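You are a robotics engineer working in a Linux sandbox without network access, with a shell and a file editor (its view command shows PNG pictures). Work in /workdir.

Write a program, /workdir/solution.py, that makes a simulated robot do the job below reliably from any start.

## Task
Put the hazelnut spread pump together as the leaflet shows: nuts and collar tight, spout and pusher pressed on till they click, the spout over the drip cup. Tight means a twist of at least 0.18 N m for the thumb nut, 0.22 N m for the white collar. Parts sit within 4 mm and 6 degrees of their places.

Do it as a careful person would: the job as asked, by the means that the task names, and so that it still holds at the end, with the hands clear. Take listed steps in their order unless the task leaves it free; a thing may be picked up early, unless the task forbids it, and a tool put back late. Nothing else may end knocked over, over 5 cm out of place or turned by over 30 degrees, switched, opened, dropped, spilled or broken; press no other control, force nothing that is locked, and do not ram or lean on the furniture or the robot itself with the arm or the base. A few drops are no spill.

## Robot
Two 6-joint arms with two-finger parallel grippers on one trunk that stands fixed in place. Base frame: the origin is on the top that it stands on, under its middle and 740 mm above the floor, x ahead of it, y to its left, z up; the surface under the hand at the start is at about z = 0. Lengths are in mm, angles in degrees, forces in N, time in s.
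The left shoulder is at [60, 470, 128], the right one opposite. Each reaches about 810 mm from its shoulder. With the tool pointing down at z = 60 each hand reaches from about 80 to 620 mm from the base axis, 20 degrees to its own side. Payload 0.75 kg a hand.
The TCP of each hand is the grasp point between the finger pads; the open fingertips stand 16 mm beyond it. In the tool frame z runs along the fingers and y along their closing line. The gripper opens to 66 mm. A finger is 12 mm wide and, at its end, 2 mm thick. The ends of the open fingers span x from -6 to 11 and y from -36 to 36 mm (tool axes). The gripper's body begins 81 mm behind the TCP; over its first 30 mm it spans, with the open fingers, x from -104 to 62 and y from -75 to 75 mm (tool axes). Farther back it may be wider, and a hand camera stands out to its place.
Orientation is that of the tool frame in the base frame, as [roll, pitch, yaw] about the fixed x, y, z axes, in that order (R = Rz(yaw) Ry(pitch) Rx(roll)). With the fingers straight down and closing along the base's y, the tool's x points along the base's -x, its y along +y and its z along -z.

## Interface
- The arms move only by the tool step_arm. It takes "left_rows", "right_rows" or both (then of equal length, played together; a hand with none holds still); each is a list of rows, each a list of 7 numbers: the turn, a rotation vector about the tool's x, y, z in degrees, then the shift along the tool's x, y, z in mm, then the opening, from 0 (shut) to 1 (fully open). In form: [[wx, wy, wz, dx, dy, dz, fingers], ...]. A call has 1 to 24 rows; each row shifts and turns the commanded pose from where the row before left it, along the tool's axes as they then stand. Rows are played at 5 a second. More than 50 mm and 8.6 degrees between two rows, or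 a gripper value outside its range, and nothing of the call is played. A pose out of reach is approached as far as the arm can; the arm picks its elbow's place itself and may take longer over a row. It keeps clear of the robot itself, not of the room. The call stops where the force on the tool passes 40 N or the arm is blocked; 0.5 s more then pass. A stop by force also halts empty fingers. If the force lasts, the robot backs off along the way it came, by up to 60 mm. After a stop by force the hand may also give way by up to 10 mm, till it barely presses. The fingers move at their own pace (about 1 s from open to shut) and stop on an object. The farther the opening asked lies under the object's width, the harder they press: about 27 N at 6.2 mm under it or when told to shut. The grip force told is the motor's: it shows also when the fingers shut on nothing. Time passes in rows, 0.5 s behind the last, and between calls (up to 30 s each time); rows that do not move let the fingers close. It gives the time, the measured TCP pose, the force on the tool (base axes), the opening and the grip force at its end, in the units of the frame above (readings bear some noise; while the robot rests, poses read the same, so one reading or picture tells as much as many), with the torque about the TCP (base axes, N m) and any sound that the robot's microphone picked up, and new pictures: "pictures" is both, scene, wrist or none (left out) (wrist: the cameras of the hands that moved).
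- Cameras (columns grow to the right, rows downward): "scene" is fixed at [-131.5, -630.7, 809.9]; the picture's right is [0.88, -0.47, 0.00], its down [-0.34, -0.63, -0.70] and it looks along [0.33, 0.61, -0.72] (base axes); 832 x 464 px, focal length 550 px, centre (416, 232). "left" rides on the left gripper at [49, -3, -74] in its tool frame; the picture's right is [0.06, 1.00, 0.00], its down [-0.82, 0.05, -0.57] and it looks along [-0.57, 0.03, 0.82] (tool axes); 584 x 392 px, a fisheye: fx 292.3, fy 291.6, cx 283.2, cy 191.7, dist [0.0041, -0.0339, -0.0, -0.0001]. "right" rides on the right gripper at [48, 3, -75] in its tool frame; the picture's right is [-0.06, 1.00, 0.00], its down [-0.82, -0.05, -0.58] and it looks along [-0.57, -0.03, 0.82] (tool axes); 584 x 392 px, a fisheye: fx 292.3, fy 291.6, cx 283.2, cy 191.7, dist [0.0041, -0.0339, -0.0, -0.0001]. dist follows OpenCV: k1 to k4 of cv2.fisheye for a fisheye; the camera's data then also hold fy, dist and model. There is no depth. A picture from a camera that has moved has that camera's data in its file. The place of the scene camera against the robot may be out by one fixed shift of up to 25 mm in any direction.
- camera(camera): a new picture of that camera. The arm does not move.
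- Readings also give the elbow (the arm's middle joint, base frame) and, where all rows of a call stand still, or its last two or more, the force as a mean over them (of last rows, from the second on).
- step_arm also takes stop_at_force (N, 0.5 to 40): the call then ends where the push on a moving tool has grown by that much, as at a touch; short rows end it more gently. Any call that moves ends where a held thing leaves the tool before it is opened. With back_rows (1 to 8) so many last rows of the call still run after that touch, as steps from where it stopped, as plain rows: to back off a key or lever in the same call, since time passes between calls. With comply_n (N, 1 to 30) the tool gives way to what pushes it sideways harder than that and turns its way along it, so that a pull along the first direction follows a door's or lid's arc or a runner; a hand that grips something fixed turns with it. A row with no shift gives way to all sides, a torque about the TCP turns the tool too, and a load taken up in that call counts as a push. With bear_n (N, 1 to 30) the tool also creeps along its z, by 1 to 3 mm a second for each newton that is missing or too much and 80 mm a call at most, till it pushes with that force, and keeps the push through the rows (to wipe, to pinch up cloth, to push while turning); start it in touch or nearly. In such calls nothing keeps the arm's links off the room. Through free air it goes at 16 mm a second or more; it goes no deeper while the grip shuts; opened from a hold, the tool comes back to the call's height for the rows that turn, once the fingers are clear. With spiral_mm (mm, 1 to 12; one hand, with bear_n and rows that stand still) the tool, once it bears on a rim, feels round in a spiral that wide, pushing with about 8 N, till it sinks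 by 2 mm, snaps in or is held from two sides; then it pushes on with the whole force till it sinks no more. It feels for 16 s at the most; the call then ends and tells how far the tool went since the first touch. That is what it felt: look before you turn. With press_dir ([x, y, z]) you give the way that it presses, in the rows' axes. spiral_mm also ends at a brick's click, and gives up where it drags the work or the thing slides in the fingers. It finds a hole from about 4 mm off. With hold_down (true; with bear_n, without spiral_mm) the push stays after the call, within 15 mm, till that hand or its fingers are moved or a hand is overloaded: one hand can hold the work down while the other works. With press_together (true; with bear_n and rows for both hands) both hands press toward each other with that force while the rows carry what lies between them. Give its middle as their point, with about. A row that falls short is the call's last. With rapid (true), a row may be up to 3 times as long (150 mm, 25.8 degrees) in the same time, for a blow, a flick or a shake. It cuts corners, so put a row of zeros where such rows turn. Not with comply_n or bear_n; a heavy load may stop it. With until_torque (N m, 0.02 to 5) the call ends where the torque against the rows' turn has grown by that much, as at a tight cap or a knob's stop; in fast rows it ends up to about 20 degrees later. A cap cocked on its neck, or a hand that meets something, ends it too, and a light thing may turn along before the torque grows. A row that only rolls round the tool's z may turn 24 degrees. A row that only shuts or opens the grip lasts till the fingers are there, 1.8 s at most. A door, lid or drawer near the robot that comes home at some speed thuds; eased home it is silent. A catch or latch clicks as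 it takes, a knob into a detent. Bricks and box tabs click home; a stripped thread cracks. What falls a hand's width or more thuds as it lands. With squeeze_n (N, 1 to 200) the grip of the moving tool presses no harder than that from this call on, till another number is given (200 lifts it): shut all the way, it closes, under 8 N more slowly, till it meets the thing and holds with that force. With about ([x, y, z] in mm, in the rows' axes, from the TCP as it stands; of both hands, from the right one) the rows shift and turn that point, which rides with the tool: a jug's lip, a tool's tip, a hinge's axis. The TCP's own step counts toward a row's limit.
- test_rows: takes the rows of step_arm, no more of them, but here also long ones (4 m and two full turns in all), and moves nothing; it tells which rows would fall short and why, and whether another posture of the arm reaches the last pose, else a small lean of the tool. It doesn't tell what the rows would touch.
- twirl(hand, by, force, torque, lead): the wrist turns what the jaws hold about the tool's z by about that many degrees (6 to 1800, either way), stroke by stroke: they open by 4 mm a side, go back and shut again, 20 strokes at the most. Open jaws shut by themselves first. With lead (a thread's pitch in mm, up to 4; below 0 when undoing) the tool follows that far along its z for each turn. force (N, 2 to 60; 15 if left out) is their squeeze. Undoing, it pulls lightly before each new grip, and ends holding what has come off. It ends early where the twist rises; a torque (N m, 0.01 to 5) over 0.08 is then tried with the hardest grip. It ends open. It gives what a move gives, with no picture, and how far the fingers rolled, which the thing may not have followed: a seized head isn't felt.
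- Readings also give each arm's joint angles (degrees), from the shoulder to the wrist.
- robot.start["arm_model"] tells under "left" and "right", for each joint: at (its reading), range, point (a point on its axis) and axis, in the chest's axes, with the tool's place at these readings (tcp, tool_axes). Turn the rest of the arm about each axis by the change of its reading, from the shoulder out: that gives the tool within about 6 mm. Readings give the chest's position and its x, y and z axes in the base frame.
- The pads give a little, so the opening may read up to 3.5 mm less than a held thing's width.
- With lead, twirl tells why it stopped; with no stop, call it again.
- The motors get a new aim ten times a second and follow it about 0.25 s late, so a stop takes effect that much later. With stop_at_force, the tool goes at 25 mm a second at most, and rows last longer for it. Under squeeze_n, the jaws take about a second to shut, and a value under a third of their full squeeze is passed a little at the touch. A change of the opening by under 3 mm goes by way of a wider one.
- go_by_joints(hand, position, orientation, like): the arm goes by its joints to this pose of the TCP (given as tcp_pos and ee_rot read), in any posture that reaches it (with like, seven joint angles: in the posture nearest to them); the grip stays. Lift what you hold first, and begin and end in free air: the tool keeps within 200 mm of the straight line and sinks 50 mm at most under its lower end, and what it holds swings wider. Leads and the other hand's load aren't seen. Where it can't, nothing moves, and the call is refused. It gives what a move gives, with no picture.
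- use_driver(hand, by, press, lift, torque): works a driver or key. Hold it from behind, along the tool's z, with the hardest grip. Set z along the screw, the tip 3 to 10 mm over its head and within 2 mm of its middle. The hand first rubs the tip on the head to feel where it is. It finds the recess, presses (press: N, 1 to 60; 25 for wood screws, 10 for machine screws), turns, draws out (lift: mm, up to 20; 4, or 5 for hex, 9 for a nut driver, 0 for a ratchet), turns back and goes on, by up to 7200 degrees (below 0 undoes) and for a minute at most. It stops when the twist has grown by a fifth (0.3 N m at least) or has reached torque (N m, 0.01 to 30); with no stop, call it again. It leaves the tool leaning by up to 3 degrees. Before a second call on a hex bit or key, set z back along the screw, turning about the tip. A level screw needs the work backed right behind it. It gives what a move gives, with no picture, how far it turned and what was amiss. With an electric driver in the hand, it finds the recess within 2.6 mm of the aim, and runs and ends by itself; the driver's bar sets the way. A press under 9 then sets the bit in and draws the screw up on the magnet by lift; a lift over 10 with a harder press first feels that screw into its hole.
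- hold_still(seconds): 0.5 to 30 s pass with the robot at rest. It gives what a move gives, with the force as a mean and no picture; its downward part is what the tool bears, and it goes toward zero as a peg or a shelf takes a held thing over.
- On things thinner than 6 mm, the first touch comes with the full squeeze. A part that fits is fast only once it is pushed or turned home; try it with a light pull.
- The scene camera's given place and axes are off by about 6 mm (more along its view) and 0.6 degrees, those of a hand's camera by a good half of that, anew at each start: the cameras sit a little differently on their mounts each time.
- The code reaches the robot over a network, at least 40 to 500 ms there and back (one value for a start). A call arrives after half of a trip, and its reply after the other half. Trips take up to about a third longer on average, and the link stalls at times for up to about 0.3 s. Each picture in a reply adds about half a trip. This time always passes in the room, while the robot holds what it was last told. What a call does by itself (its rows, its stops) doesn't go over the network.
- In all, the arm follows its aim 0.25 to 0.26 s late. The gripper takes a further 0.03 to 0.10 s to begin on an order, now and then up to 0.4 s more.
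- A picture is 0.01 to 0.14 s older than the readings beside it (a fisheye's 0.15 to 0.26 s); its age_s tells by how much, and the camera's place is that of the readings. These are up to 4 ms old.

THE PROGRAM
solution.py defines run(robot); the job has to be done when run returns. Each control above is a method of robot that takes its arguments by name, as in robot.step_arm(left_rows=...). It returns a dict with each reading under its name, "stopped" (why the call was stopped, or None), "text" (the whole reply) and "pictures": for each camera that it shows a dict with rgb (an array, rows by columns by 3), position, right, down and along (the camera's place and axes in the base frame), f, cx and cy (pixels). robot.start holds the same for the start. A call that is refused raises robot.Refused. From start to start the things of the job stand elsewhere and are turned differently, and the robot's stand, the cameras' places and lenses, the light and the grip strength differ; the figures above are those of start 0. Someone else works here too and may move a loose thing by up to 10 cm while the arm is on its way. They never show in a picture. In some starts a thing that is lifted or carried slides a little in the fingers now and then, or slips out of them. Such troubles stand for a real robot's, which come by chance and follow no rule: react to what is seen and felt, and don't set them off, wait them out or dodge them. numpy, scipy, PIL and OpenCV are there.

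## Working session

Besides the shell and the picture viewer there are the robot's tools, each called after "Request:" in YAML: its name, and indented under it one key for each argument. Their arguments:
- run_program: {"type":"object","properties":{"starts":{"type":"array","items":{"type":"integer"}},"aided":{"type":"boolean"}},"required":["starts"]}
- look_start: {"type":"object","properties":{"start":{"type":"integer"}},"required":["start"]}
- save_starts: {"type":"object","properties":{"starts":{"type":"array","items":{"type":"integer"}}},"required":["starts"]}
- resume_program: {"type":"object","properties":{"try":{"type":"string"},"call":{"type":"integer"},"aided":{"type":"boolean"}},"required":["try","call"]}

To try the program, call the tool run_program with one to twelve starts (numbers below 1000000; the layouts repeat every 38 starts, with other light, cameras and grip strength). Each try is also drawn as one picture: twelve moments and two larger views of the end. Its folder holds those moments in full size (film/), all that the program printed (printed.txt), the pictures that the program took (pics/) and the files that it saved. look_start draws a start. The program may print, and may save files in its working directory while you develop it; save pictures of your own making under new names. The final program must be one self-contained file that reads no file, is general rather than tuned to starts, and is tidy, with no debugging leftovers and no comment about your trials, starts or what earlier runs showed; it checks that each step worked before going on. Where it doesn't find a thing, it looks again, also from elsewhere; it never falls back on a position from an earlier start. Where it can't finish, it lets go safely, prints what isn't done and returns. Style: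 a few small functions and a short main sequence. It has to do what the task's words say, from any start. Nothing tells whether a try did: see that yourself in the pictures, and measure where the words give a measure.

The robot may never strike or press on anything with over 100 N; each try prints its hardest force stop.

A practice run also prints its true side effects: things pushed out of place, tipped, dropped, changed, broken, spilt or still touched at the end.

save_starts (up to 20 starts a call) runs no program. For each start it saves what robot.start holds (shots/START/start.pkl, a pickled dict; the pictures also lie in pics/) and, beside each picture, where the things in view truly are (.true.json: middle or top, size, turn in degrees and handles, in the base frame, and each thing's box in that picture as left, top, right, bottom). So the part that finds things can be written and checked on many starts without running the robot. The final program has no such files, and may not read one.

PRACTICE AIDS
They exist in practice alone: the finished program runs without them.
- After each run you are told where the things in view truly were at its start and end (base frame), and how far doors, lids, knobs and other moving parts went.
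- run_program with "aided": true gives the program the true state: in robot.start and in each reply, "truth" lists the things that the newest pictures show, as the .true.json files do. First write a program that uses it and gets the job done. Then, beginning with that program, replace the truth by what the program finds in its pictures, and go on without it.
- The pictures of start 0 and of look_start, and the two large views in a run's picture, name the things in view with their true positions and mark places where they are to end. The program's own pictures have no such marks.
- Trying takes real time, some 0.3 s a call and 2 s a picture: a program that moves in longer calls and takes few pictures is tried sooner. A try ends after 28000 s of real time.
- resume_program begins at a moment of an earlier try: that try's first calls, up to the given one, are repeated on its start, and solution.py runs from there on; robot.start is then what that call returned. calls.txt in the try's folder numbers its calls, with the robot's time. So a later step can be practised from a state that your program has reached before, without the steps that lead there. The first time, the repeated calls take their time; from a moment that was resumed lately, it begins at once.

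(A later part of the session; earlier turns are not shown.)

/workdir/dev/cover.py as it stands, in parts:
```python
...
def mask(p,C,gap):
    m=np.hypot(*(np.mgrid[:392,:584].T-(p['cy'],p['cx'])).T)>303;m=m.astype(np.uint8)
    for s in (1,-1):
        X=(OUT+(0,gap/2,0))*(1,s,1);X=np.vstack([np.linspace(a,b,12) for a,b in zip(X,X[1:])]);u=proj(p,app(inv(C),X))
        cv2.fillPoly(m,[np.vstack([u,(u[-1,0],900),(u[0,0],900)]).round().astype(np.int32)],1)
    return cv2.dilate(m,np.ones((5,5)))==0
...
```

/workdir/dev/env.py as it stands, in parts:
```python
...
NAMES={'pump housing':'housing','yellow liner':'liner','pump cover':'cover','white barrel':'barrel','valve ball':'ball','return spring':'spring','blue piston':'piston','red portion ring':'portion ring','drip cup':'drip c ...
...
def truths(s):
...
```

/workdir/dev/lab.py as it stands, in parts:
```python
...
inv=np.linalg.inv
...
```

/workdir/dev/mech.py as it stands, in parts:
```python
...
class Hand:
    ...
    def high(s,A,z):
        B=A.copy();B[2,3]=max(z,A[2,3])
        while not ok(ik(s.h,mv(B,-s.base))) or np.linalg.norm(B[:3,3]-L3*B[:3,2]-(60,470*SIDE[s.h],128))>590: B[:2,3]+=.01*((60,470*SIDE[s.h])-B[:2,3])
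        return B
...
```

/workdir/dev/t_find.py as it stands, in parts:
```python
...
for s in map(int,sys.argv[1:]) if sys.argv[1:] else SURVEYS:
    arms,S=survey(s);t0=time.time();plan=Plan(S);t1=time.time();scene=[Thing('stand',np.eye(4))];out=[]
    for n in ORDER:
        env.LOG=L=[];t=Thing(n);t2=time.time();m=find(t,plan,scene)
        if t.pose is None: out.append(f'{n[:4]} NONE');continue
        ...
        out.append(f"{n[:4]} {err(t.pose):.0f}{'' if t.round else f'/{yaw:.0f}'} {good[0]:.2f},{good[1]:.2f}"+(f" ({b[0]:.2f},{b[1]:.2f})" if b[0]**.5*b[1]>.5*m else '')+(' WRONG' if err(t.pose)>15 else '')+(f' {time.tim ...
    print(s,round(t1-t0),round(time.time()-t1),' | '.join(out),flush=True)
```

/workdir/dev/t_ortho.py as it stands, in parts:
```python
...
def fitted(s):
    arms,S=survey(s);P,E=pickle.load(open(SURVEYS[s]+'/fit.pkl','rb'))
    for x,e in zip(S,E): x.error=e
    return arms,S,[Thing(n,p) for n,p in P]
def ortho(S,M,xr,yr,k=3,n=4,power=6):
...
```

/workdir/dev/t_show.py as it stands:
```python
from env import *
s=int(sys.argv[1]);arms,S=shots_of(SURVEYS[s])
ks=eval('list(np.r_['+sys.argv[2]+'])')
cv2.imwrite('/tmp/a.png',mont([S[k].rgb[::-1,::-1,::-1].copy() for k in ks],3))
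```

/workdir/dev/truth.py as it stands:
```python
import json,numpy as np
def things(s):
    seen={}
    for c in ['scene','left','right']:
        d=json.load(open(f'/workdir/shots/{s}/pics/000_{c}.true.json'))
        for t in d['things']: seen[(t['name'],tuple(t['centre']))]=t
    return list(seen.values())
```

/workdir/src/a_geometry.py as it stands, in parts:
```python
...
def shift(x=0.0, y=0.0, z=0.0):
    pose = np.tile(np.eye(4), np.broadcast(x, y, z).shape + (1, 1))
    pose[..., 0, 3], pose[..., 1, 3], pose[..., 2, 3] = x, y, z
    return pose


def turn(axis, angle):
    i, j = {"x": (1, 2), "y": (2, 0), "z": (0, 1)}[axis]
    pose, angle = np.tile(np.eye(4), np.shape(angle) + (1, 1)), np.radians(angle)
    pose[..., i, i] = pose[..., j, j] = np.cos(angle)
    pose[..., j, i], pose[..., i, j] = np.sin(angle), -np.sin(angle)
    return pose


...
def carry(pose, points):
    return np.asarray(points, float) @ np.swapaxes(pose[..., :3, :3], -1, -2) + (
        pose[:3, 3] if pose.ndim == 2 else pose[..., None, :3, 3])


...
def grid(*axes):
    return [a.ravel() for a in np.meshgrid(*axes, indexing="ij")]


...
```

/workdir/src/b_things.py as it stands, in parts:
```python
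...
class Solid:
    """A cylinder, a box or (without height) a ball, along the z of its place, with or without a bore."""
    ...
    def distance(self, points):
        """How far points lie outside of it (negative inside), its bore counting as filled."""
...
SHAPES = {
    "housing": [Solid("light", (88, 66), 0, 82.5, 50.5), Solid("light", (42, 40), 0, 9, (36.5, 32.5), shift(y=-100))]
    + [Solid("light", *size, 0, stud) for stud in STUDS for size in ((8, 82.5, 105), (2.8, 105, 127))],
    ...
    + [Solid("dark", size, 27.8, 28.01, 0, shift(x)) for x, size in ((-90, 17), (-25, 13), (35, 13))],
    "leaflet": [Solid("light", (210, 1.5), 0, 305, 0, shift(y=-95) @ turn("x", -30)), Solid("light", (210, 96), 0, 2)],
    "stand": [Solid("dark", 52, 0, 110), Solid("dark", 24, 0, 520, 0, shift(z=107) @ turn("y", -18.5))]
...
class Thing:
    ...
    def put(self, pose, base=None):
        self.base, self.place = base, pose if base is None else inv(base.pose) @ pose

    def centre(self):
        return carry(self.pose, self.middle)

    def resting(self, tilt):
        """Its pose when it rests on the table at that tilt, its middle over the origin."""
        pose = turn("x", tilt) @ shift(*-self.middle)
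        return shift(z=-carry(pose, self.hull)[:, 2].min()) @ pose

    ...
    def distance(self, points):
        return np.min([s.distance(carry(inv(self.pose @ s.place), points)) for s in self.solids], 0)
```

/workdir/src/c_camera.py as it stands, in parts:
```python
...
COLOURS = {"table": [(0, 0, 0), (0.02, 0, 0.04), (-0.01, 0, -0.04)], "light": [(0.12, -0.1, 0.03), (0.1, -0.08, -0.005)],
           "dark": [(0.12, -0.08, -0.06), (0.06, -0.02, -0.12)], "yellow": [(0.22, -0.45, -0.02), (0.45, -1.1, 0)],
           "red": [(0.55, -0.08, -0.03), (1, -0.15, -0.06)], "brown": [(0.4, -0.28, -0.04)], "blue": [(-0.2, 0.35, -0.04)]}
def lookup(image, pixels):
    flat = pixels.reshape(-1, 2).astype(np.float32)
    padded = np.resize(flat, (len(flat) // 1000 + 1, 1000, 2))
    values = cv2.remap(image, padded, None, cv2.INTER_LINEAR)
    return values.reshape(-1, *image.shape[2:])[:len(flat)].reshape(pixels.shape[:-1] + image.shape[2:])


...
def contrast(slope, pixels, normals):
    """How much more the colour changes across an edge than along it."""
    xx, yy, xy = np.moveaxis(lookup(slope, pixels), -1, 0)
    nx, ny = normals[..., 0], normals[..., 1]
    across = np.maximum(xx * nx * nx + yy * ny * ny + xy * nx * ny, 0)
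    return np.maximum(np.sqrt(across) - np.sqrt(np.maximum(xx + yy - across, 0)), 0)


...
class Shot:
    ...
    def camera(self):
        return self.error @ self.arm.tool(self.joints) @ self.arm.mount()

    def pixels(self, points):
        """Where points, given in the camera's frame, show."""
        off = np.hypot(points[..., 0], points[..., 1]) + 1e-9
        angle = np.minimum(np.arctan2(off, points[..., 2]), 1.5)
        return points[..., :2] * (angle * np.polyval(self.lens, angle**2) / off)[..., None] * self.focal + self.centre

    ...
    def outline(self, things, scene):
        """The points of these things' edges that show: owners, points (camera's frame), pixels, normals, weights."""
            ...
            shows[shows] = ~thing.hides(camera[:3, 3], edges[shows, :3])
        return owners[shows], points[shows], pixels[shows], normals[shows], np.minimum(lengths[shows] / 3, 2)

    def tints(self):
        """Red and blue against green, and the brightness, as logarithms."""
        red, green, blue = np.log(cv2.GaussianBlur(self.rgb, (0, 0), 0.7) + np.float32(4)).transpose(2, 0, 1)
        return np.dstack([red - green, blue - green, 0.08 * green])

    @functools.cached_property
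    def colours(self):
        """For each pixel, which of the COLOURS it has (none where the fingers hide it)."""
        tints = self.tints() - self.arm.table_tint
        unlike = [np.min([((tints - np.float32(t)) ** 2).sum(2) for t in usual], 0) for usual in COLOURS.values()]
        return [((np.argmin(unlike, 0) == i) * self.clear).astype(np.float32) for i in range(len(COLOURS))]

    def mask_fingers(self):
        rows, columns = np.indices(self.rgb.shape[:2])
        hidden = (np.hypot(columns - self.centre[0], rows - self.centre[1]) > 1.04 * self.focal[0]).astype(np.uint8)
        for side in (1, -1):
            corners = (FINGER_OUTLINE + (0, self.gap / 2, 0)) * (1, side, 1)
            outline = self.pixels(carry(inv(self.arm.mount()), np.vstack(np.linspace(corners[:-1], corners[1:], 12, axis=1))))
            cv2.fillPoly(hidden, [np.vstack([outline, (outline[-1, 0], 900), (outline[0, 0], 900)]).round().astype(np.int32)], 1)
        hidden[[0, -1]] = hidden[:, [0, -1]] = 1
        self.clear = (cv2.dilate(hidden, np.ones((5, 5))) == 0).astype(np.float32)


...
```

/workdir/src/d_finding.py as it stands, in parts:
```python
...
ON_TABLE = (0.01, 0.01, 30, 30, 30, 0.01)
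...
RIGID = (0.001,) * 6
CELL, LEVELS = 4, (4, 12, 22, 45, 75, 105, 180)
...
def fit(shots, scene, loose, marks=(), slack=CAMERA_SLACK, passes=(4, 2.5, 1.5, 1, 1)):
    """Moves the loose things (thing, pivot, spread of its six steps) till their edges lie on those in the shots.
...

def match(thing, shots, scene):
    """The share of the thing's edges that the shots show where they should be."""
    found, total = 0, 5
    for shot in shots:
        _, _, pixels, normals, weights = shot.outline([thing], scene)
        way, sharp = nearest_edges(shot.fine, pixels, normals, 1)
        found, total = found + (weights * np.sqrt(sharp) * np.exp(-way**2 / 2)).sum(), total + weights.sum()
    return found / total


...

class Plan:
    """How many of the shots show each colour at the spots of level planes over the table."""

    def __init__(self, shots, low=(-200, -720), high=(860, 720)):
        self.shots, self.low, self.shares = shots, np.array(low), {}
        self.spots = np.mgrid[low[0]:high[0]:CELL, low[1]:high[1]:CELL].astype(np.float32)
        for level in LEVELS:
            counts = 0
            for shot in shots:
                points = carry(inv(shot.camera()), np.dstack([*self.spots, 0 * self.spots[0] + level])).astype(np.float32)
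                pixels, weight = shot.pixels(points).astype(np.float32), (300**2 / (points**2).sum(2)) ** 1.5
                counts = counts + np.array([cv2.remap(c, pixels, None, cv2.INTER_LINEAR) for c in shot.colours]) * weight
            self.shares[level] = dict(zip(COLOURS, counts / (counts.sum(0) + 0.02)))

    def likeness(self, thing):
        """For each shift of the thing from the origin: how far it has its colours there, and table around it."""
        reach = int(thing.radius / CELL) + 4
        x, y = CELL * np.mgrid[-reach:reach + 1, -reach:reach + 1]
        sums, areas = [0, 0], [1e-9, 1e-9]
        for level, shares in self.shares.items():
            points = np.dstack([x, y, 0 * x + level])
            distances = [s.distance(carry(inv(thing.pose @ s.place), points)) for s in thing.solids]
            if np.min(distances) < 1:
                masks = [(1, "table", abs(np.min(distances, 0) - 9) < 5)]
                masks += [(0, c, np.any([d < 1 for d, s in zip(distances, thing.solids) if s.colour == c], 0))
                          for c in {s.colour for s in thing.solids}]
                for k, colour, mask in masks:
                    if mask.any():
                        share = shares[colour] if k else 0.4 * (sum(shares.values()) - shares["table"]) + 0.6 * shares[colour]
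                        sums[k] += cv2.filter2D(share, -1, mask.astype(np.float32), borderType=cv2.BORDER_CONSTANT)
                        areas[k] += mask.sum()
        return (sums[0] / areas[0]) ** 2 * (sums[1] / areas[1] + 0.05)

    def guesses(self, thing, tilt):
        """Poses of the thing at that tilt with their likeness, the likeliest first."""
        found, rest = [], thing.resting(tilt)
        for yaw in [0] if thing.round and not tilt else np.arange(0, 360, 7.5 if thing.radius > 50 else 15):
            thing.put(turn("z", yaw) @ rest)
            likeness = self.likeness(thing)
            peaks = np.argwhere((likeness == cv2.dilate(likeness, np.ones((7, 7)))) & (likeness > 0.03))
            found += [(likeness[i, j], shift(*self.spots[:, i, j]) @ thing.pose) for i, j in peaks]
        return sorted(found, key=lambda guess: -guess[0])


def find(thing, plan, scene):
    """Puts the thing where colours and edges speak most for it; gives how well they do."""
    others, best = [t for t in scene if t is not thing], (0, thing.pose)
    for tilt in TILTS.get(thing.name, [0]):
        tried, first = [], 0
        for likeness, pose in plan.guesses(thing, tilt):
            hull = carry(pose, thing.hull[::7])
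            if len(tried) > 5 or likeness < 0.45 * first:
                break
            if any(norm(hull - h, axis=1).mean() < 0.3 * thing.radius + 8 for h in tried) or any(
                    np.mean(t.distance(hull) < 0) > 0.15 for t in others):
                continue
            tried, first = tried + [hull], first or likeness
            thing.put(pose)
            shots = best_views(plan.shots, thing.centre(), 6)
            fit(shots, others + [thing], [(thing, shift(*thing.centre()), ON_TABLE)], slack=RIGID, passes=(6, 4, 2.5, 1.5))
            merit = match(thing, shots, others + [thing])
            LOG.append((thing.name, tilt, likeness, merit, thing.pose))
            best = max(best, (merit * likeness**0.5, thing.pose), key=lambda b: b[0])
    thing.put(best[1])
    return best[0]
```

```bash
cd /workdir; python3 - <<'E'
s=open('src/c_camera.py').read()
a=s.index('    @functools.cached_property');b=s.index('    def mask_fingers')
s=s[:a]+'''    @functools.cached_property
    def colours(self):
        """For each pixel, which of the COLOURS it has, counting from 1; 0 where the fingers hide it."""
        usual = np.float32([t for tints in COLOURS.values() for t in tints])
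        numbers = np.repeat(np.arange(len(COLOURS)) + 1, [len(tints) for tints in COLOURS.values()])
        likeness = (self.tints() - self.arm.table_tint) @ usual.T - (usual**2).sum(1) / 2
        return (numbers[likeness.argmax(2)] * self.clear).astype(np.uint8)

'''+s[b:]
open('src/c_camera.py','w').write(s)
s=open('src/b_things.py').read()
s=s.replace('Solid("light", (210, 96), 0, 2)','Solid("light", (210, 96), 0, 3.5)')
open('src/b_things.py','w').write(s)
s=open('src/d_finding.py').read()
a=s.index('class Plan');b=s.index('def find(')
s=s[:a]+'''class Plan:
    """How many of the shots show each colour at the spots of level planes over the table."""

    def __init__(self, shots, low=(-200, -720), high=(860, 720)):
        self.shots, self.shares = shots, {}
        self.spots = x, y = np.mgrid[low[0]:high[0]:CELL, low[1]:high[1]:CELL]
        for level in LEVELS:
            spots, counts = np.float32(np.dstack([x, y, 0 * x + level, 0 * x + 1])), np.zeros((len(COLOURS) + 1, x.size))
            for shot in shots:
                points = cv2.transform(spots, inv(shot.camera())[:3])
                colours = cv2.remap(shot.colours, np.float32(shot.pixels(points)), None, cv2.INTER_NEAREST)
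                counts[colours.ravel(), np.arange(x.size)] += (np.einsum("ijk,ijk->ij", points, points).ravel() / 300**2) ** -1.5
            self.shares[level] = dict(zip(COLOURS, np.float32(counts[1:] / (counts[1:].sum(0) + 0.02)).reshape(-1, *x.shape)))

    def table(self):
        """The table top, as a flat box."""
        bare = cv2.morphologyEx(np.uint8(self.shares[LEVELS[0]]["table"] > 0.6), cv2.MORPH_OPEN, np.ones((7, 7)))
        _, patches, sizes, _ = cv2.connectedComponentsWithStats(bare)
        middle, size, angle = cv2.minAreaRect(np.float32(self.spots[:, patches == 1 + sizes[1:, -1].argmax()].T))
        return Solid("table", (size[0] / 2, size[1] / 2), -500, 500, 0, shift(*middle) @ turn("z", angle))

    def likeness(self, thing, stride):
        """For each shift of the thing from the origin: how far it has its colours there, and table around it."""
        reach = int(thing.radius / CELL / stride) + 4
        x, y = CELL * stride * np.mgrid[-reach:reach + 1, -reach:reach + 1]
        top, inside, around = carry(thing.pose, thing.hull)[:, 2].max(), [], []

        def mean(share, mask):
            return cv2.filter2D(share[::stride, ::stride], -1, np.float32(mask / mask.sum()), borderType=cv2.BORDER_CONSTANT)

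        for level in [level for level in LEVELS if level < top + 1]:
            points, shares = np.dstack([x, y, 0 * x + level]), self.shares[level]
            distances = np.array([s.distance(carry(inv(thing.pose @ s.place), points)) for s in thing.solids])
            if distances.min() < stride:
                colour = thing.solids[(distances < stride).sum((1, 2)).argmax()].colour
                share = 0.4 * (sum(shares.values()) - shares["table"]) + 0.6 * shares[colour]
                inside.append(np.log(mean(share, distances.min(0) < stride) + 0.01))
                around.append(mean(shares["table"], abs(distances.min(0) - 9) < 5))
        return np.exp(2 * np.mean(inside, 0)) * (np.mean(around, 0) + 0.05)

    def guesses(self, thing, tilt):
        """Poses of the thing at that tilt with their likeness, the likeliest first."""
        found, rest, stride = [], thing.resting(tilt), 1 + int(thing.radius / 90)
        for yaw in [0] if thing.round and not tilt else np.arange(0, 360, 7.5 if thing.radius > 50 else 15):
            thing.put(turn("z", yaw) @ rest)
            likeness = self.likeness(thing, stride)
            peaks = np.argwhere((likeness == cv2.dilate(likeness, np.ones((7, 7)))) & (likeness > 0.03))
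            found += [(likeness[i, j], shift(*self.spots[:, i * stride, j * stride]) @ thing.pose) for i, j in peaks]
        return sorted(found, key=lambda guess: -guess[0])


'''+s[b:]
s=s.replace('def find(thing, plan, scene):','def find(thing, plan, scene, table):')
s=s.replace('''            if any(norm(hull - h, axis=1).mean() < 0.3 * thing.radius + 8 for h in tried) or any(
                    np.mean(t.distance(hull) < 0) > 0.15 for t in others):
                continue''','''            if (any(norm(hull - h, axis=1).mean() < 0.3 * thing.radius + 8 for h in tried)
                    or table.distance(carry(inv(table.place), hull)).mean() > -10
                    or any(np.mean(t.distance(hull) < 0) > 0.15 for t in others)):
                continue''')
s=s.replace('''key=lambda b: b[0])
    thing.put''','''key=lambda b: b[0])
        if best[0] > 0.33:
            break
    thing.put''')
open('src/d_finding.py','w').write(s)
s=open('dev/t_find.py').read()
s=s.replace("find(t,plan,scene)","find(t,plan,scene,table)").replace("t1=time.time();","t1=time.time();table=plan.table();")
s=s.replace("print(s,","print(s,carry(table.place,[(*table.size,0),(*-np.array(table.size),0)])[:,:2].round().tolist(),")
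open('dev/t_find.py','w').write(s)
E
cd dev; export OMP_NUM_THREADS=1; (python3 t_find.py 0 1 6 8 19 27 > /tmp/f1 &  python3 t_find.py 36 2 3 10 29 37 > /tmp/f2; wait); cat /tmp/f1 /tmp/f2
```

```text
0 [[-140.0, 612.0], [688.0, -568.0]] 4 40 hous 4/-1 0.37,0.57 (0.38,0.47) | leaf 139/-0 0.19,0.36 (0.19,0.36) WRONG | line 6 0.43,0.68 | bloc 2/-0 0.75,0.76 | cove 44/180 0.33,0.23 (0.33,0.23) WRONG | barr 1 0.56,0.60 | coll 2 0.86,0.73 | drip 6/-1 0.91,0.48 | push 2 0.68,0.58 | port 3 0.72,0.73 | thum 5 0.85,0.74 | thum 4 0.83,0.71 | pist 385 0.34,0.36 (0.34,0.36) WRONG | spou 6/-2 0.55,0.56 | spri 2 0.64,0.60
1 [[687.0, 668.0], [-131.0, -519.0]] 4 30 hous 8/0 0.40,0.60 (0.40,0.46) | leaf 100/0 0.20,0.49 (0.20,0.49) WRONG | line 7 0.41,0.52 | bloc 8/0 0.76,0.79 | cove 28/-179 0.32,0.26 (0.32,0.26) WRONG | barr 8 0.61,0.63 | coll 8 0.87,0.74 | drip 8/-180 0.88,0.41 | push 8 0.67,0.59 | port 9 0.88,0.74 | thum 7 0.78,0.66 | thum 6 0.78,0.63 | pist 313 0.31,0.33 (0.31,0.33) WRONG | spou 9/-0 0.60,0.51 | spri 7 0.67,0.47
6 [[-44.0, 564.0], [784.0, -616.0]] 3 29 hous 1/-0 0.35,0.54 | leaf 156/-0 0.18,0.29 (0.18,0.29) WRONG | line 3 0.41,0.66 | bloc 1/-0 0.54,0.71 | cove 30/180 0.37,0.19 (0.37,0.19) WRONG | barr 1 0.52,0.60 | coll 1 0.80,0.75 | drip 1/-180 0.94,0.42 | push 3 0.64,0.55 | port 0 0.78,0.73 | thum 2 0.89,0.70 | thum 2 0.89,0.70 | pist 367 0.26,0.42 (0.26,0.42) WRONG | spou 3/-1 0.46,0.54 | spri 1 0.68,0.56
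8 [[784.0, 568.0], [-40.0, -612.0]] 3 33 hous 2/0 0.38,0.57 (0.35,0.49) | leaf 172/172 0.18,0.09 (0.18,0.09) WRONG | line 4 0.35,0.72 | bloc 3/1 0.66,0.74 | cove 42/0 0.40,0.22 (0.40,0.22) WRONG | barr 1 0.59,0.69 | coll 3 0.85,0.77 | drip 3/-0 0.93,0.42 | push 4 0.73,0.57 | port 1 0.79,0.73 | thum 2 0.89,0.69 | thum 3 0.39,0.70 | pist 98 0.27,0.31 (0.27,0.31) WRONG | spou 5/2 0.48,0.54 | spri 4 0.65,0.58
19 [[686.0, 522.0], [-138.0, -669.0]] 4 39 hous 3/1 0.39,0.60 (0.37,0.43) | leaf 703/1 0.18,0.10 (0.18,0.10) WRONG | line 2 0.44,0.64 | bloc 1/0 0.73,0.74 | cove 233/-33 0.31,0.13 (0.31,0.13) WRONG | barr 1 0.61,0.63 | coll 2 0.83,0.75 | drip 271/119 0.33,0.25 (0.33,0.25) WRONG | push 2 0.74,0.53 | port 1 0.76,0.73 | thum 4 0.79,0.73 | thum 4 0.80,0.68 | pist 1 0.15,0.58 (0.32,0.34) | spou 1/1 0.58,0.56 | spri 13 0.50,0.29 (0.55,0.23)
27 [[787.0, 666.0], [-39.0, -521.0]] 4 40 hous 7/0 0.35,0.62 (0.38,0.51) | leaf 134/-0 0.16,0.44 (0.16,0.44) WRONG | line 5 0.46,0.61 | bloc 5/0 0.61,0.61 | cove 67/1 0.39,0.13 (0.39,0.13) WRONG | barr 4 0.57,0.63 | coll 6 0.59,0.55 | drip 7/1 0.83,0.34 | push 11 0.65,0.42 | port 8 0.58,0.56 | thum 6 0.64,0.64 | thum 3 0.77,0.50 | pist 4 0.14,0.48 (0.31,0.30) | spou 2/1 0.62,0.44 | spri 421 0.63,0.44 (0.63,0.44) WRONG
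36 [[-96.0, 612.0], [736.0, -568.0]] 5 40 hous 2/0 0.39,0.64 (0.38,0.38) | leaf 117/-0 0.19,0.42 (0.19,0.42) WRONG | line 2 0.46,0.67 | bloc 4/-0 0.66,0.71 | cove 38/-180 0.42,0.19 (0.42,0.19) WRONG | barr 1 0.56,0.50 | coll 3 0.79,0.75 | drip 2/-1 0.95,0.42 | push 4 0.54,0.49 | port 3 0.81,0.69 | thum 2 0.89,0.69 | thum 2 0.77,0.68 | pist 4 0.19,0.45 (0.29,0.36) | spou 2/2 0.54,0.45 | spri 2 0.55,0.46
2 [[728.0, 621.0], [-84.0, -566.0]] 4 28 hous 3/0 0.38,0.57 (0.39,0.49) | leaf 86/-121 0.17,0.09 (0.17,0.09) WRONG | line 2 0.44,0.68 | bloc 5/1 0.51,0.70 | cove 42/-180 0.37,0.22 (0.37,0.22) WRONG | barr 7 0.63,0.64 | coll 7 0.88,0.76 | drip 5/-179 0.94,0.44 | push 6 0.75,0.61 | port 8 0.80,0.77 | thum 1 0.85,0.69 | thum 2 0.62,0.67 | pist 252 0.33,0.33 (0.33,0.33) WRONG | spou 6/0 0.70,0.54 | spri 3 0.64,0.56
3 [[-144.0, 520.0], [700.0, -664.0]] 3 30 hous 7/0 0.40,0.57 (0.40,0.44) | leaf 120/1 0.19,0.44 (0.19,0.44) WRONG | line 2 0.46,0.61 | bloc 5/0 0.69,0.63 | cove 40/-179 0.32,0.19 (0.32,0.19) WRONG | barr 7 0.58,0.51 | coll 5 0.81,0.70 | drip 4/-179 0.89,0.49 | push 5 0.67,0.51 | port 2 0.67,0.64 | thum 4 0.83,0.73 | thum 5 0.83,0.72 | pist 395 0.24,0.41 (0.24,0.41) WRONG | spou 4/0 0.58,0.55 | spri 7 0.64,0.51
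10 [[-40.0, 664.0], [796.0, -520.0]] 3 34 hous 23/91 0.28,0.13 (0.28,0.13) WRONG | leaf 318/-87 0.19,0.12 (0.19,0.12) WRONG | line 7 0.39,0.54 | bloc 2/-1 0.62,0.63 | cove 42/-0 0.39,0.27 (0.39,0.27) WRONG | barr 2 0.58,0.55 | coll 2 0.73,0.74 | drip 4/-1 0.90,0.47 | push 4 0.62,0.52 | port 1 0.85,0.72 | thum 4 0.85,0.69 | thum 5 0.75,0.64 | pist 334 0.24,0.34 (0.24,0.34) WRONG | spou 310/19 0.43,0.22 (0.43,0.22) WRONG | spri 328 0.63,0.42 (0.63,0.42) WRONG
29 [[-40.0, 664.0], [788.0, -520.0]] 4 35 hous 5/-1 0.34,0.55 | leaf 258/136 0.18,0.10 (0.18,0.10) WRONG | line 6 0.46,0.56 | bloc 5/-0 0.70,0.70 | cove 52/90 0.39,0.19 (0.39,0.19) WRONG | barr 4 0.59,0.65 | coll 4 0.75,0.71 | drip 8/179 0.77,0.44 | push 4 0.64,0.54 | port 3 0.83,0.69 | thum 6 0.83,0.66 | thum 6 0.76,0.57 | pist 214 0.40,0.35 (0.40,0.35) WRONG | spou 4/0 0.67,0.49 | spri 7 0.61,0.47
37 [[-44.0, 664.0], [780.0, -516.0]] 4 37 hous 2/-0 0.39,0.55 (0.38,0.39) | leaf 586/-130 0.18,0.09 (0.18,0.09) WRONG | line 3 0.38,0.65 | bloc 1/-0 0.61,0.66 | cove 67/0 0.40,0.21 (0.40,0.21) WRONG | barr 0 0.54,0.59 | coll 4 0.45,0.67 | drip 2/179 0.81,0.40 | push 1 0.67,0.62 | port 1 0.61,0.67 | thum 3 0.85,0.67 | thum 3 0.80,0.59 | pist 1 0.51,0.58 | spou 2/-0 0.75,0.53 | spri 3 0.67,0.52
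```

```bash
cd /workdir; python3 - <<'E'
s=open('src/d_finding.py').read()
a=s.index('        top, inside, around =');b=s.index('    def guesses')
s=s[:a]+'''        top, footprint, inside, around, areas = carry(thing.pose, thing.hull)[:, 2].max(), np.inf, [], [], []

        def mean(share, mask):
            return cv2.filter2D(share[::stride, ::stride], -1, np.float32(mask / mask.sum()), borderType=cv2.BORDER_CONSTANT)

        for level in [level for level in LEVELS if level < top + 1]:
            points, shares = np.dstack([x, y, 0 * x + level]), self.shares[level]
            distances = np.array([s.distance(carry(inv(thing.pose @ s.place), points)) for s in thing.solids])
            if distances.min() < stride:
                colour = thing.solids[(distances < stride).sum((1, 2)).argmax()].colour
                cut, footprint = distances.min(0) < stride, np.minimum(footprint, distances.min(0))
                inside.append(np.log(mean(shares[colour] + ALIKE.get(colour, 0.1) * (shares["light"] + shares["dark"]
                                                                                    ) * (1 - shares[colour]), cut) + 0.01))
                around.append(mean(shares["table"], abs(footprint - 9) < 5))
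                areas.append(cut.sum())
        return np.exp(2 * np.average(inside, 0, areas)) * (np.average(around, 0, areas) + 0.05)

'''+s[b:]
s=s.replace('TILTS =','ALIKE = {"light": 0.5, "dark": 0.5}\nTILTS =')
s=s.replace("table.distance(carry(inv(table.place), hull)).mean() > -10","np.mean(table.distance(carry(inv(table.place), hull)) > -12) > 0.35")
s=s.replace("thing.centre(), 6)","thing.centre(), 7)")
open('src/d_finding.py','w').write(s)
E
cd dev; export OMP_NUM_THREADS=1; cat > t_o2.py <<'E'
from t_ortho import *
ims=[]
for s in (0,1,37):
    arms,S,scene=fitted(s);T={t.name:t for t in scene};H=T['housing'].pose
    F=[x for x in S if carry(inv(H),x.camera()[:3,3])[1]<-200]
    ims.append(np.hstack([ortho(F,H@shift(y=-66)@turn('x',90),(-100,100),(-10,100)),ortho(S,H@shift(z=9),(-60,60),(-160,-50)),ortho(S,H@shift(z=82.5),(-100,100),(-80,30))]))
cv2.imwrite('/tmp/a.png',np.vstack(ims))
E
python3 t_o2.py;  (python3 t_find.py 0 1 6 8 19 27 > /tmp/f1 &  python3 t_find.py 36 2 3 10 29 37 > /tmp/f2; wait); cat /tmp/f1 /tmp/f2 | cut -d']' -f4-
```

```text
 5 41 hous 4/-1 0.51,0.58 (0.48,0.48) | leaf 8/-1 0.34,0.69 (0.34,0.44) | line 6 0.41,0.68 | bloc 2/-0 0.77,0.78 | cove 3/180 0.62,0.58 | barr 1 0.58,0.58 | coll 2 0.87,0.73 | drip 6/-1 0.93,0.48 | push 2 0.58,0.58 | port 3 0.68,0.74 | thum 5 0.80,0.73 | thum 4 0.76,0.71 | pist 1 0.19,0.61 (0.40,0.36) | spou 6/-2 0.66,0.55 | spri 2 0.71,0.60
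 5 52 hous 8/0 0.54,0.59 (0.48,0.45) | leaf 20/0 0.39,0.63 (0.39,0.63) WRONG | line 7 0.40,0.51 | bloc 8/0 0.80,0.77 | cove 8/1 0.62,0.51 | barr 8 0.62,0.63 | coll 8 0.88,0.73 | drip 8/0 0.91,0.42 | push 8 0.58,0.57 | port 9 0.86,0.73 | thum 7 0.75,0.65 | thum 6 0.73,0.63 | pist 8 0.26,0.53 (0.36,0.33) | spou 9/-0 0.71,0.51 | spri 7 0.70,0.47
 5 43 hous 1/-0 0.50,0.54 (0.47,0.46) | leaf 53/-0 0.36,0.52 (0.36,0.52) WRONG | line 3 0.39,0.65 | bloc 1/-0 0.56,0.71 | cove 2/180 0.78,0.48 | barr 1 0.53,0.59 | coll 1 0.81,0.75 | drip 1/-180 0.96,0.41 | push 3 0.54,0.52 | port 0 0.75,0.73 | thum 2 0.84,0.69 | thum 2 0.81,0.67 | pist 1 0.14,0.55 (0.20,0.41) | spou 3/-1 0.57,0.55 | spri 1 0.72,0.55
 5 54 hous 2/0 0.52,0.55 | leaf 46/0 0.33,0.62 (0.33,0.62) WRONG | line 4 0.34,0.73 | bloc 3/1 0.68,0.75 | cove 2/-180 0.87,0.52 | barr 1 0.61,0.66 | coll 3 0.87,0.76 | drip 3/-180 0.95,0.39 | push 4 0.65,0.54 | port 1 0.76,0.71 | thum 2 0.86,0.68 | thum 3 0.27,0.58 | pist 4 0.21,0.49 (0.30,0.31) | spou 5/2 0.57,0.54 | spri 3 0.67,0.58
 5 52 hous 3/1 0.53,0.56 | leaf 2/0 0.32,0.55 (0.33,0.28) | line 2 0.43,0.64 | bloc 1/0 0.76,0.75 | cove 4/-179 0.52,0.61 | barr 1 0.63,0.63 | coll 2 0.85,0.74 | drip 4/0 0.91,0.40 | push 2 0.67,0.54 | port 1 0.73,0.73 | thum 4 0.74,0.71 | thum 4 0.74,0.68 | pist 1 0.28,0.57 (0.36,0.35) | spou 1/1 0.66,0.55 | spri 14 0.57,0.30 (0.59,0.24)
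 4 47 hous 7/0 0.48,0.62 (0.46,0.47) | leaf 11/-0 0.31,0.57 (0.32,0.39) | line 5 0.45,0.63 | bloc 5/0 0.63,0.62 | cove 5/1 0.82,0.44 | barr 4 0.60,0.60 | coll 7 0.59,0.56 | drip 7/2 0.86,0.35 | push 11 0.58,0.41 | port 8 0.56,0.53 | thum 6 0.59,0.64 | thum 3 0.72,0.49 | pist 4 0.28,0.47 (0.22,0.39) | spou 2/1 0.73,0.45 | spri 8 0.62,0.40 (0.55,0.23)
 5 42 hous 2/0 0.52,0.59 (0.46,0.36) | leaf 1/0 0.37,0.68 | line 2 0.45,0.67 | bloc 4/-0 0.69,0.70 | cove 1/0 0.87,0.46 | barr 1 0.58,0.47 | coll 4 0.81,0.74 | drip 2/-1 0.97,0.41 | push 5 0.42,0.48 | port 3 0.76,0.69 | thum 2 0.85,0.69 | thum 2 0.70,0.68 | pist 4 0.25,0.45 (0.36,0.35) | spou 2/2 0.65,0.46 (0.53,0.30) | spri 2 0.57,0.45
 5 51 hous 3/0 0.52,0.57 (0.48,0.49) | leaf 5/-0 0.31,0.69 (0.32,0.51) | line 2 0.43,0.68 | bloc 5/1 0.53,0.69 | cove 1/-180 0.72,0.58 | barr 7 0.65,0.64 | coll 7 0.89,0.76 | drip 3/-179 0.96,0.46 | push 7 0.66,0.61 | port 8 0.75,0.76 | thum 1 0.78,0.69 | thum 2 0.52,0.67 | pist 6 0.16,0.54 (0.40,0.33) | spou 6/0 0.79,0.53 | spri 3 0.68,0.56
 5 42 hous 7/0 0.53,0.57 (0.48,0.44) | leaf 8/1 0.39,0.67 (0.39,0.44) | line 2 0.45,0.62 | bloc 6/0 0.73,0.60 | cove 3/-179 0.59,0.50 | barr 7 0.60,0.53 | coll 5 0.82,0.71 | drip 5/-180 0.92,0.47 | push 4 0.58,0.49 | port 2 0.63,0.60 | thum 5 0.79,0.73 | thum 4 0.77,0.72 | pist 443 0.21,0.43 (0.21,0.43) WRONG | spou 4/0 0.68,0.53 (0.46,0.37) | spri 7 0.69,0.50
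 5 53 hous 5/-1 0.40,0.48 | leaf 39/180 0.24,0.37 (0.24,0.37) WRONG | line 7 0.36,0.53 | bloc 2/-1 0.64,0.63 | cove 2/-0 0.76,0.61 | barr 2 0.60,0.55 | coll 2 0.74,0.71 | drip 5/179 0.93,0.47 | push 4 0.52,0.52 | port 1 0.83,0.72 | thum 4 0.81,0.68 | thum 5 0.71,0.64 | pist 2 0.18,0.43 (0.27,0.34) | spou 19/-0 0.49,0.33 (0.49,0.33) WRONG | spri 328 0.66,0.42 (0.66,0.42) WRONG
 5 46 hous 5/-1 0.48,0.55 | leaf 12/-0 0.30,0.73 | line 7 0.46,0.57 | bloc 5/-0 0.72,0.70 | cove 5/-0 0.84,0.51 | barr 4 0.62,0.63 | coll 4 0.75,0.68 | drip 7/179 0.79,0.44 | push 4 0.54,0.55 | port 3 0.80,0.68 | thum 6 0.78,0.65 | thum 6 0.71,0.57 | pist 214 0.43,0.35 (0.43,0.35) WRONG | spou 4/0 0.77,0.49 | spri 7 0.62,0.47
 4 47 hous 2/-0 0.54,0.55 (0.47,0.39) | leaf 3/0 0.38,0.69 | line 2 0.38,0.64 | bloc 1/-0 0.63,0.60 | cove 1/-180 0.74,0.52 | barr 0 0.55,0.59 | coll 4 0.46,0.67 | drip 2/-1 0.85,0.40 | push 1 0.57,0.54 | port 1 0.53,0.67 | thum 3 0.81,0.64 | thum 3 0.75,0.60 | pist 1 0.35,0.57 (0.24,0.43) | spou 2/-0 0.83,0.53 | spri 3 0.72,0.53
```

View /tmp/a.png

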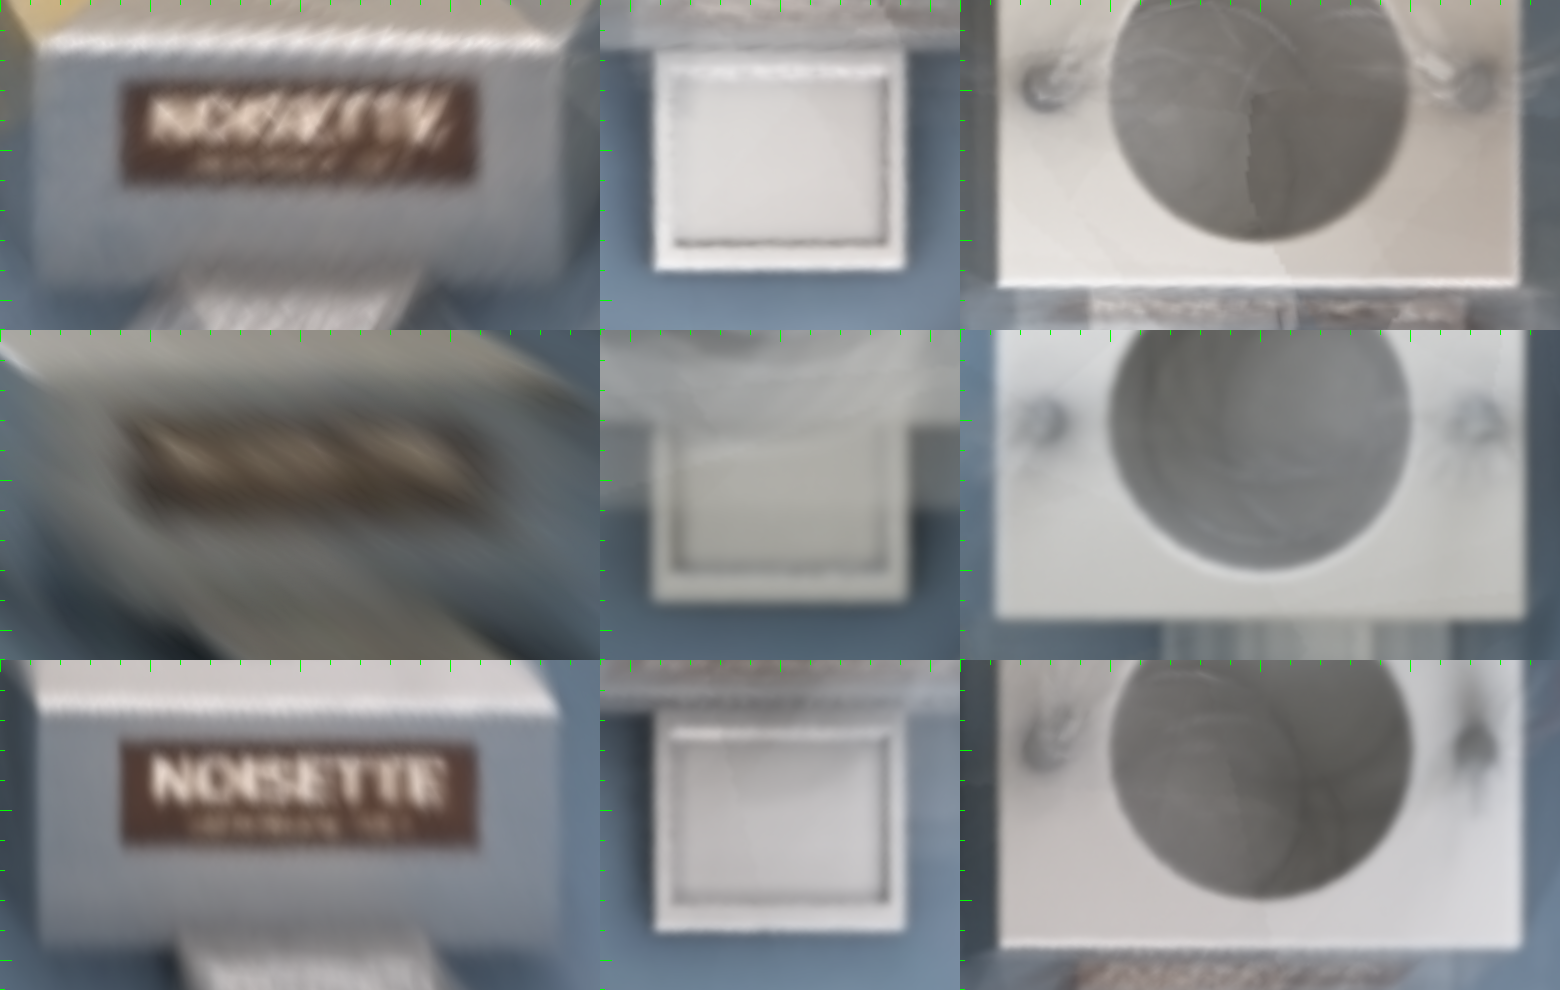

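```bash
cd /workdir; python3 - <<'E'
s=open('src/d_finding.py').read()
a=s.index('            if distances.min() < stride:');b=s.index('    def guesses')
s=s[:a]+'''            footprint = np.minimum(footprint, distances.min(0))
            for colour in {s.colour for s, d in zip(thing.solids, distances) if d.min() < stride}:
                cut = distances[[s.colour == colour for s in thing.solids]].min(0) < stride
                plain = colour in ("light", "dark")
                share = (0.5 * shares[colour] + 0.5 * (shares["light"] + shares["dark"])) if plain else shares[colour]
                inside.append(np.log(mean(share, cut) + 0.01))
                around.append(mean(shares["table"], abs(footprint - 9) < 5))
                areas.append(cut.sum() * (1 if plain else 4))
        return np.exp(2 * np.average(inside, 0, areas)) * (np.average(around, 0, areas) + 0.05)

'''+s[b:]
s=s.replace('ALIKE = {"light": 0.5, "dark": 0.5}\n','')
s=s.replace('''def match(''','''def slide(thing, shots, scene, moves):
    """Moves the thing by that one of the moves which puts its edges on the most contrast."""
    merit = np.zeros(len(moves))
    for shot in shots:
        _, points, _, normals, weights = shot.outline([thing], scene)
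        few = slice(None, None, 1 + len(points) // 150)
        pixels = shot.pixels(carry(inv(shot.camera()) @ moves @ shot.camera(), points[few]))
        sharp = contrast(shot.coarse, pixels, normals[few])
        merit += (sharp / (sharp + 2) * lookup(shot.clear, pixels)) @ weights[few] * few.step
    thing.put(moves[merit.argmax()] @ thing.pose, thing.base)


def match(''')
s=s.replace('''            fit(shots, others + [thing], [(thing, shift(*thing.centre()), ON_TABLE)], slack=RIGID, passes=(6, 4, 2.5, 1.5))''','''            slide(thing, shots, others + [thing], shift(*grid(*[np.linspace(-1, 1, 15) * (8 + thing.radius / 6)] * 2)))
            fit(shots, others + [thing], [(thing, shift(*thing.centre()), ON_TABLE)], slack=RIGID, passes=(4, 2.5, 1.5))''')
open('src/d_finding.py','w').write(s)
s=open('src/b_things.py').read()
s=s.replace('''Solid("light", (42, 40), 0, 9, (36.5, 32.5), shift(y=-100))]''','''Solid("light", (42, 38), 0, 9, (36.5, 29), shift(y=-102)),
                Solid("light", (60, 0.1), 37, 73, 0, shift(y=-66))]''')
open('src/b_things.py','w').write(s)
E
cd dev; export OMP_NUM_THREADS=1; python3 t_show.py 10 0,1,3,7,14,15,16,17,20; python3 - <<'E'
from env import *
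print([(NAMES[t['name']],t['centre'][:2]) for t in truths(10)])
E
(python3 t_find.py 1 6 8 19 > /tmp/f1 &  python3 t_find.py 3 10 29 37 > /tmp/f2; wait); cat /tmp/f1 /tmp/f2 | cut -d']' -f4-
```

```text
[('housing', [463.0, 84.0]), ('liner', [493.0, 271.0]), ('cover', [146.0, 184.0]), ('barrel', [300.0, 78.0]), ('ball', [449.0, -290.0]), ('spring', [324.0, -5.0]), ('piston', [331.0, -70.0]), ('portion ring', [180.0, -294.0]), ('drip cup', [332.0, 522.0]), ('thumb nut', [186.0, 391.0]), ('thumb nut', [457.0, 376.0]), ('collar', [127.0, -106.0]), ('spout', [627.0, -188.0]), ('pusher', [225.0, -99.0]), ('block', [449.0, -197.0]), ('leaflet', [685.0, 331.0])]
 3 42 hous 8/0 0.49,0.59 (0.43,0.40) | leaf 6/0 0.37,0.72 (0.38,0.49) | line 8 0.40,0.54 | bloc 8/0 0.78,0.77 | cove 8/1 0.60,0.51 | barr 8 0.61,0.63 | coll 8 0.87,0.73 | drip 8/0 0.88,0.42 | push 8 0.56,0.57 | port 9 0.86,0.73 | thum 7 0.74,0.65 | thum 6 0.72,0.63 | pist 8 0.36,0.53 | spou 9/-0 0.62,0.51 | spri 7 0.67,0.47
 5 41 hous 1/-0 0.47,0.54 (0.43,0.47) | leaf 1/-1 0.34,0.65 | line 3 0.39,0.65 | bloc 1/-0 0.55,0.71 | cove 2/180 0.76,0.48 | barr 1 0.52,0.58 | coll 1 0.81,0.75 | drip 1/-180 0.94,0.41 | push 3 0.52,0.52 | port 0 0.74,0.73 | thum 2 0.83,0.69 | thum 2 0.81,0.67 | pist 1 0.35,0.58 | spou 3/-1 0.52,0.55 | spri 1 0.68,0.55
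 4 44 hous 2/0 0.49,0.56 | leaf 4/0 0.31,0.69 (0.32,0.53) | line 4 0.34,0.73 | bloc 3/1 0.67,0.75 | cove 2/-180 0.84,0.52 | barr 1 0.59,0.66 | coll 3 0.86,0.76 | drip 3/-180 0.93,0.39 | push 4 0.64,0.54 | port 1 0.75,0.71 | thum 2 0.86,0.68 | thum 3 0.26,0.58 | pist 4 0.42,0.49 | spou 5/1 0.51,0.53 | spri 3 0.65,0.58
 4 44 hous 3/1 0.48,0.58 | leaf 2/0 0.30,0.55 | line 2 0.43,0.64 | bloc 1/0 0.75,0.75 | cove 4/-179 0.50,0.61 | barr 1 0.61,0.63 | coll 2 0.84,0.74 | drip 4/-180 0.89,0.41 | push 2 0.66,0.54 | port 1 0.73,0.73 | thum 4 0.73,0.71 | thum 4 0.73,0.68 | pist 1 0.39,0.57 | spou 1/1 0.61,0.55 | spri 6 0.49,0.30 (0.57,0.27)
 4 44 hous 7/0 0.48,0.54 (0.43,0.39) | leaf 8/1 0.38,0.67 | line 2 0.45,0.62 | bloc 6/0 0.71,0.60 | cove 3/1 0.57,0.50 | barr 7 0.58,0.53 | coll 5 0.82,0.71 | drip 5/-180 0.90,0.47 | push 4 0.57,0.49 | port 2 0.63,0.60 | thum 5 0.78,0.73 | thum 4 0.76,0.72 | pist 7 0.15,0.37 (0.09,0.25) | spou 4/0 0.61,0.53 (0.43,0.33) | spri 7 0.64,0.49
 5 50 hous 6/-1 0.37,0.51 | leaf 7/-0 0.22,0.55 | line 7 0.36,0.53 | bloc 2/-1 0.63,0.63 | cove 2/180 0.73,0.61 | barr 2 0.58,0.55 | coll 2 0.73,0.71 | drip 5/179 0.90,0.47 | push 4 0.50,0.51 | port 1 0.82,0.72 | thum 4 0.81,0.68 | thum 5 0.70,0.64 | pist 2 0.32,0.43 (0.34,0.25) | spou 5/3 0.41,0.47 | spri 328 0.67,0.41 (0.67,0.41) WRONG
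 4 39 hous 6/-1 0.44,0.55 | leaf 12/-0 0.29,0.73 | line 7 0.45,0.57 | bloc 5/-0 0.71,0.70 | cove 5/-0 0.82,0.51 | barr 4 0.60,0.63 | coll 4 0.75,0.68 | drip 8/-1 0.72,0.44 | push 4 0.52,0.55 | port 3 0.79,0.68 | thum 6 0.77,0.65 | thum 6 0.71,0.57 | pist 6 0.53,0.43 | spou 4/0 0.72,0.49 | spri 7 0.61,0.47
 4 42 hous 2/-0 0.49,0.57 (0.42,0.35) | leaf 3/0 0.36,0.69 | line 2 0.38,0.64 | bloc 1/-0 0.61,0.60 | cove 1/0 0.71,0.52 | barr 0 0.55,0.59 | coll 4 0.44,0.67 | drip 2/179 0.82,0.40 | push 1 0.55,0.54 | port 1 0.52,0.67 | thum 3 0.80,0.64 | thum 3 0.74,0.60 | pist 1 0.79,0.57 | spou 2/-0 0.79,0.53 | spri 2 0.68,0.53
```

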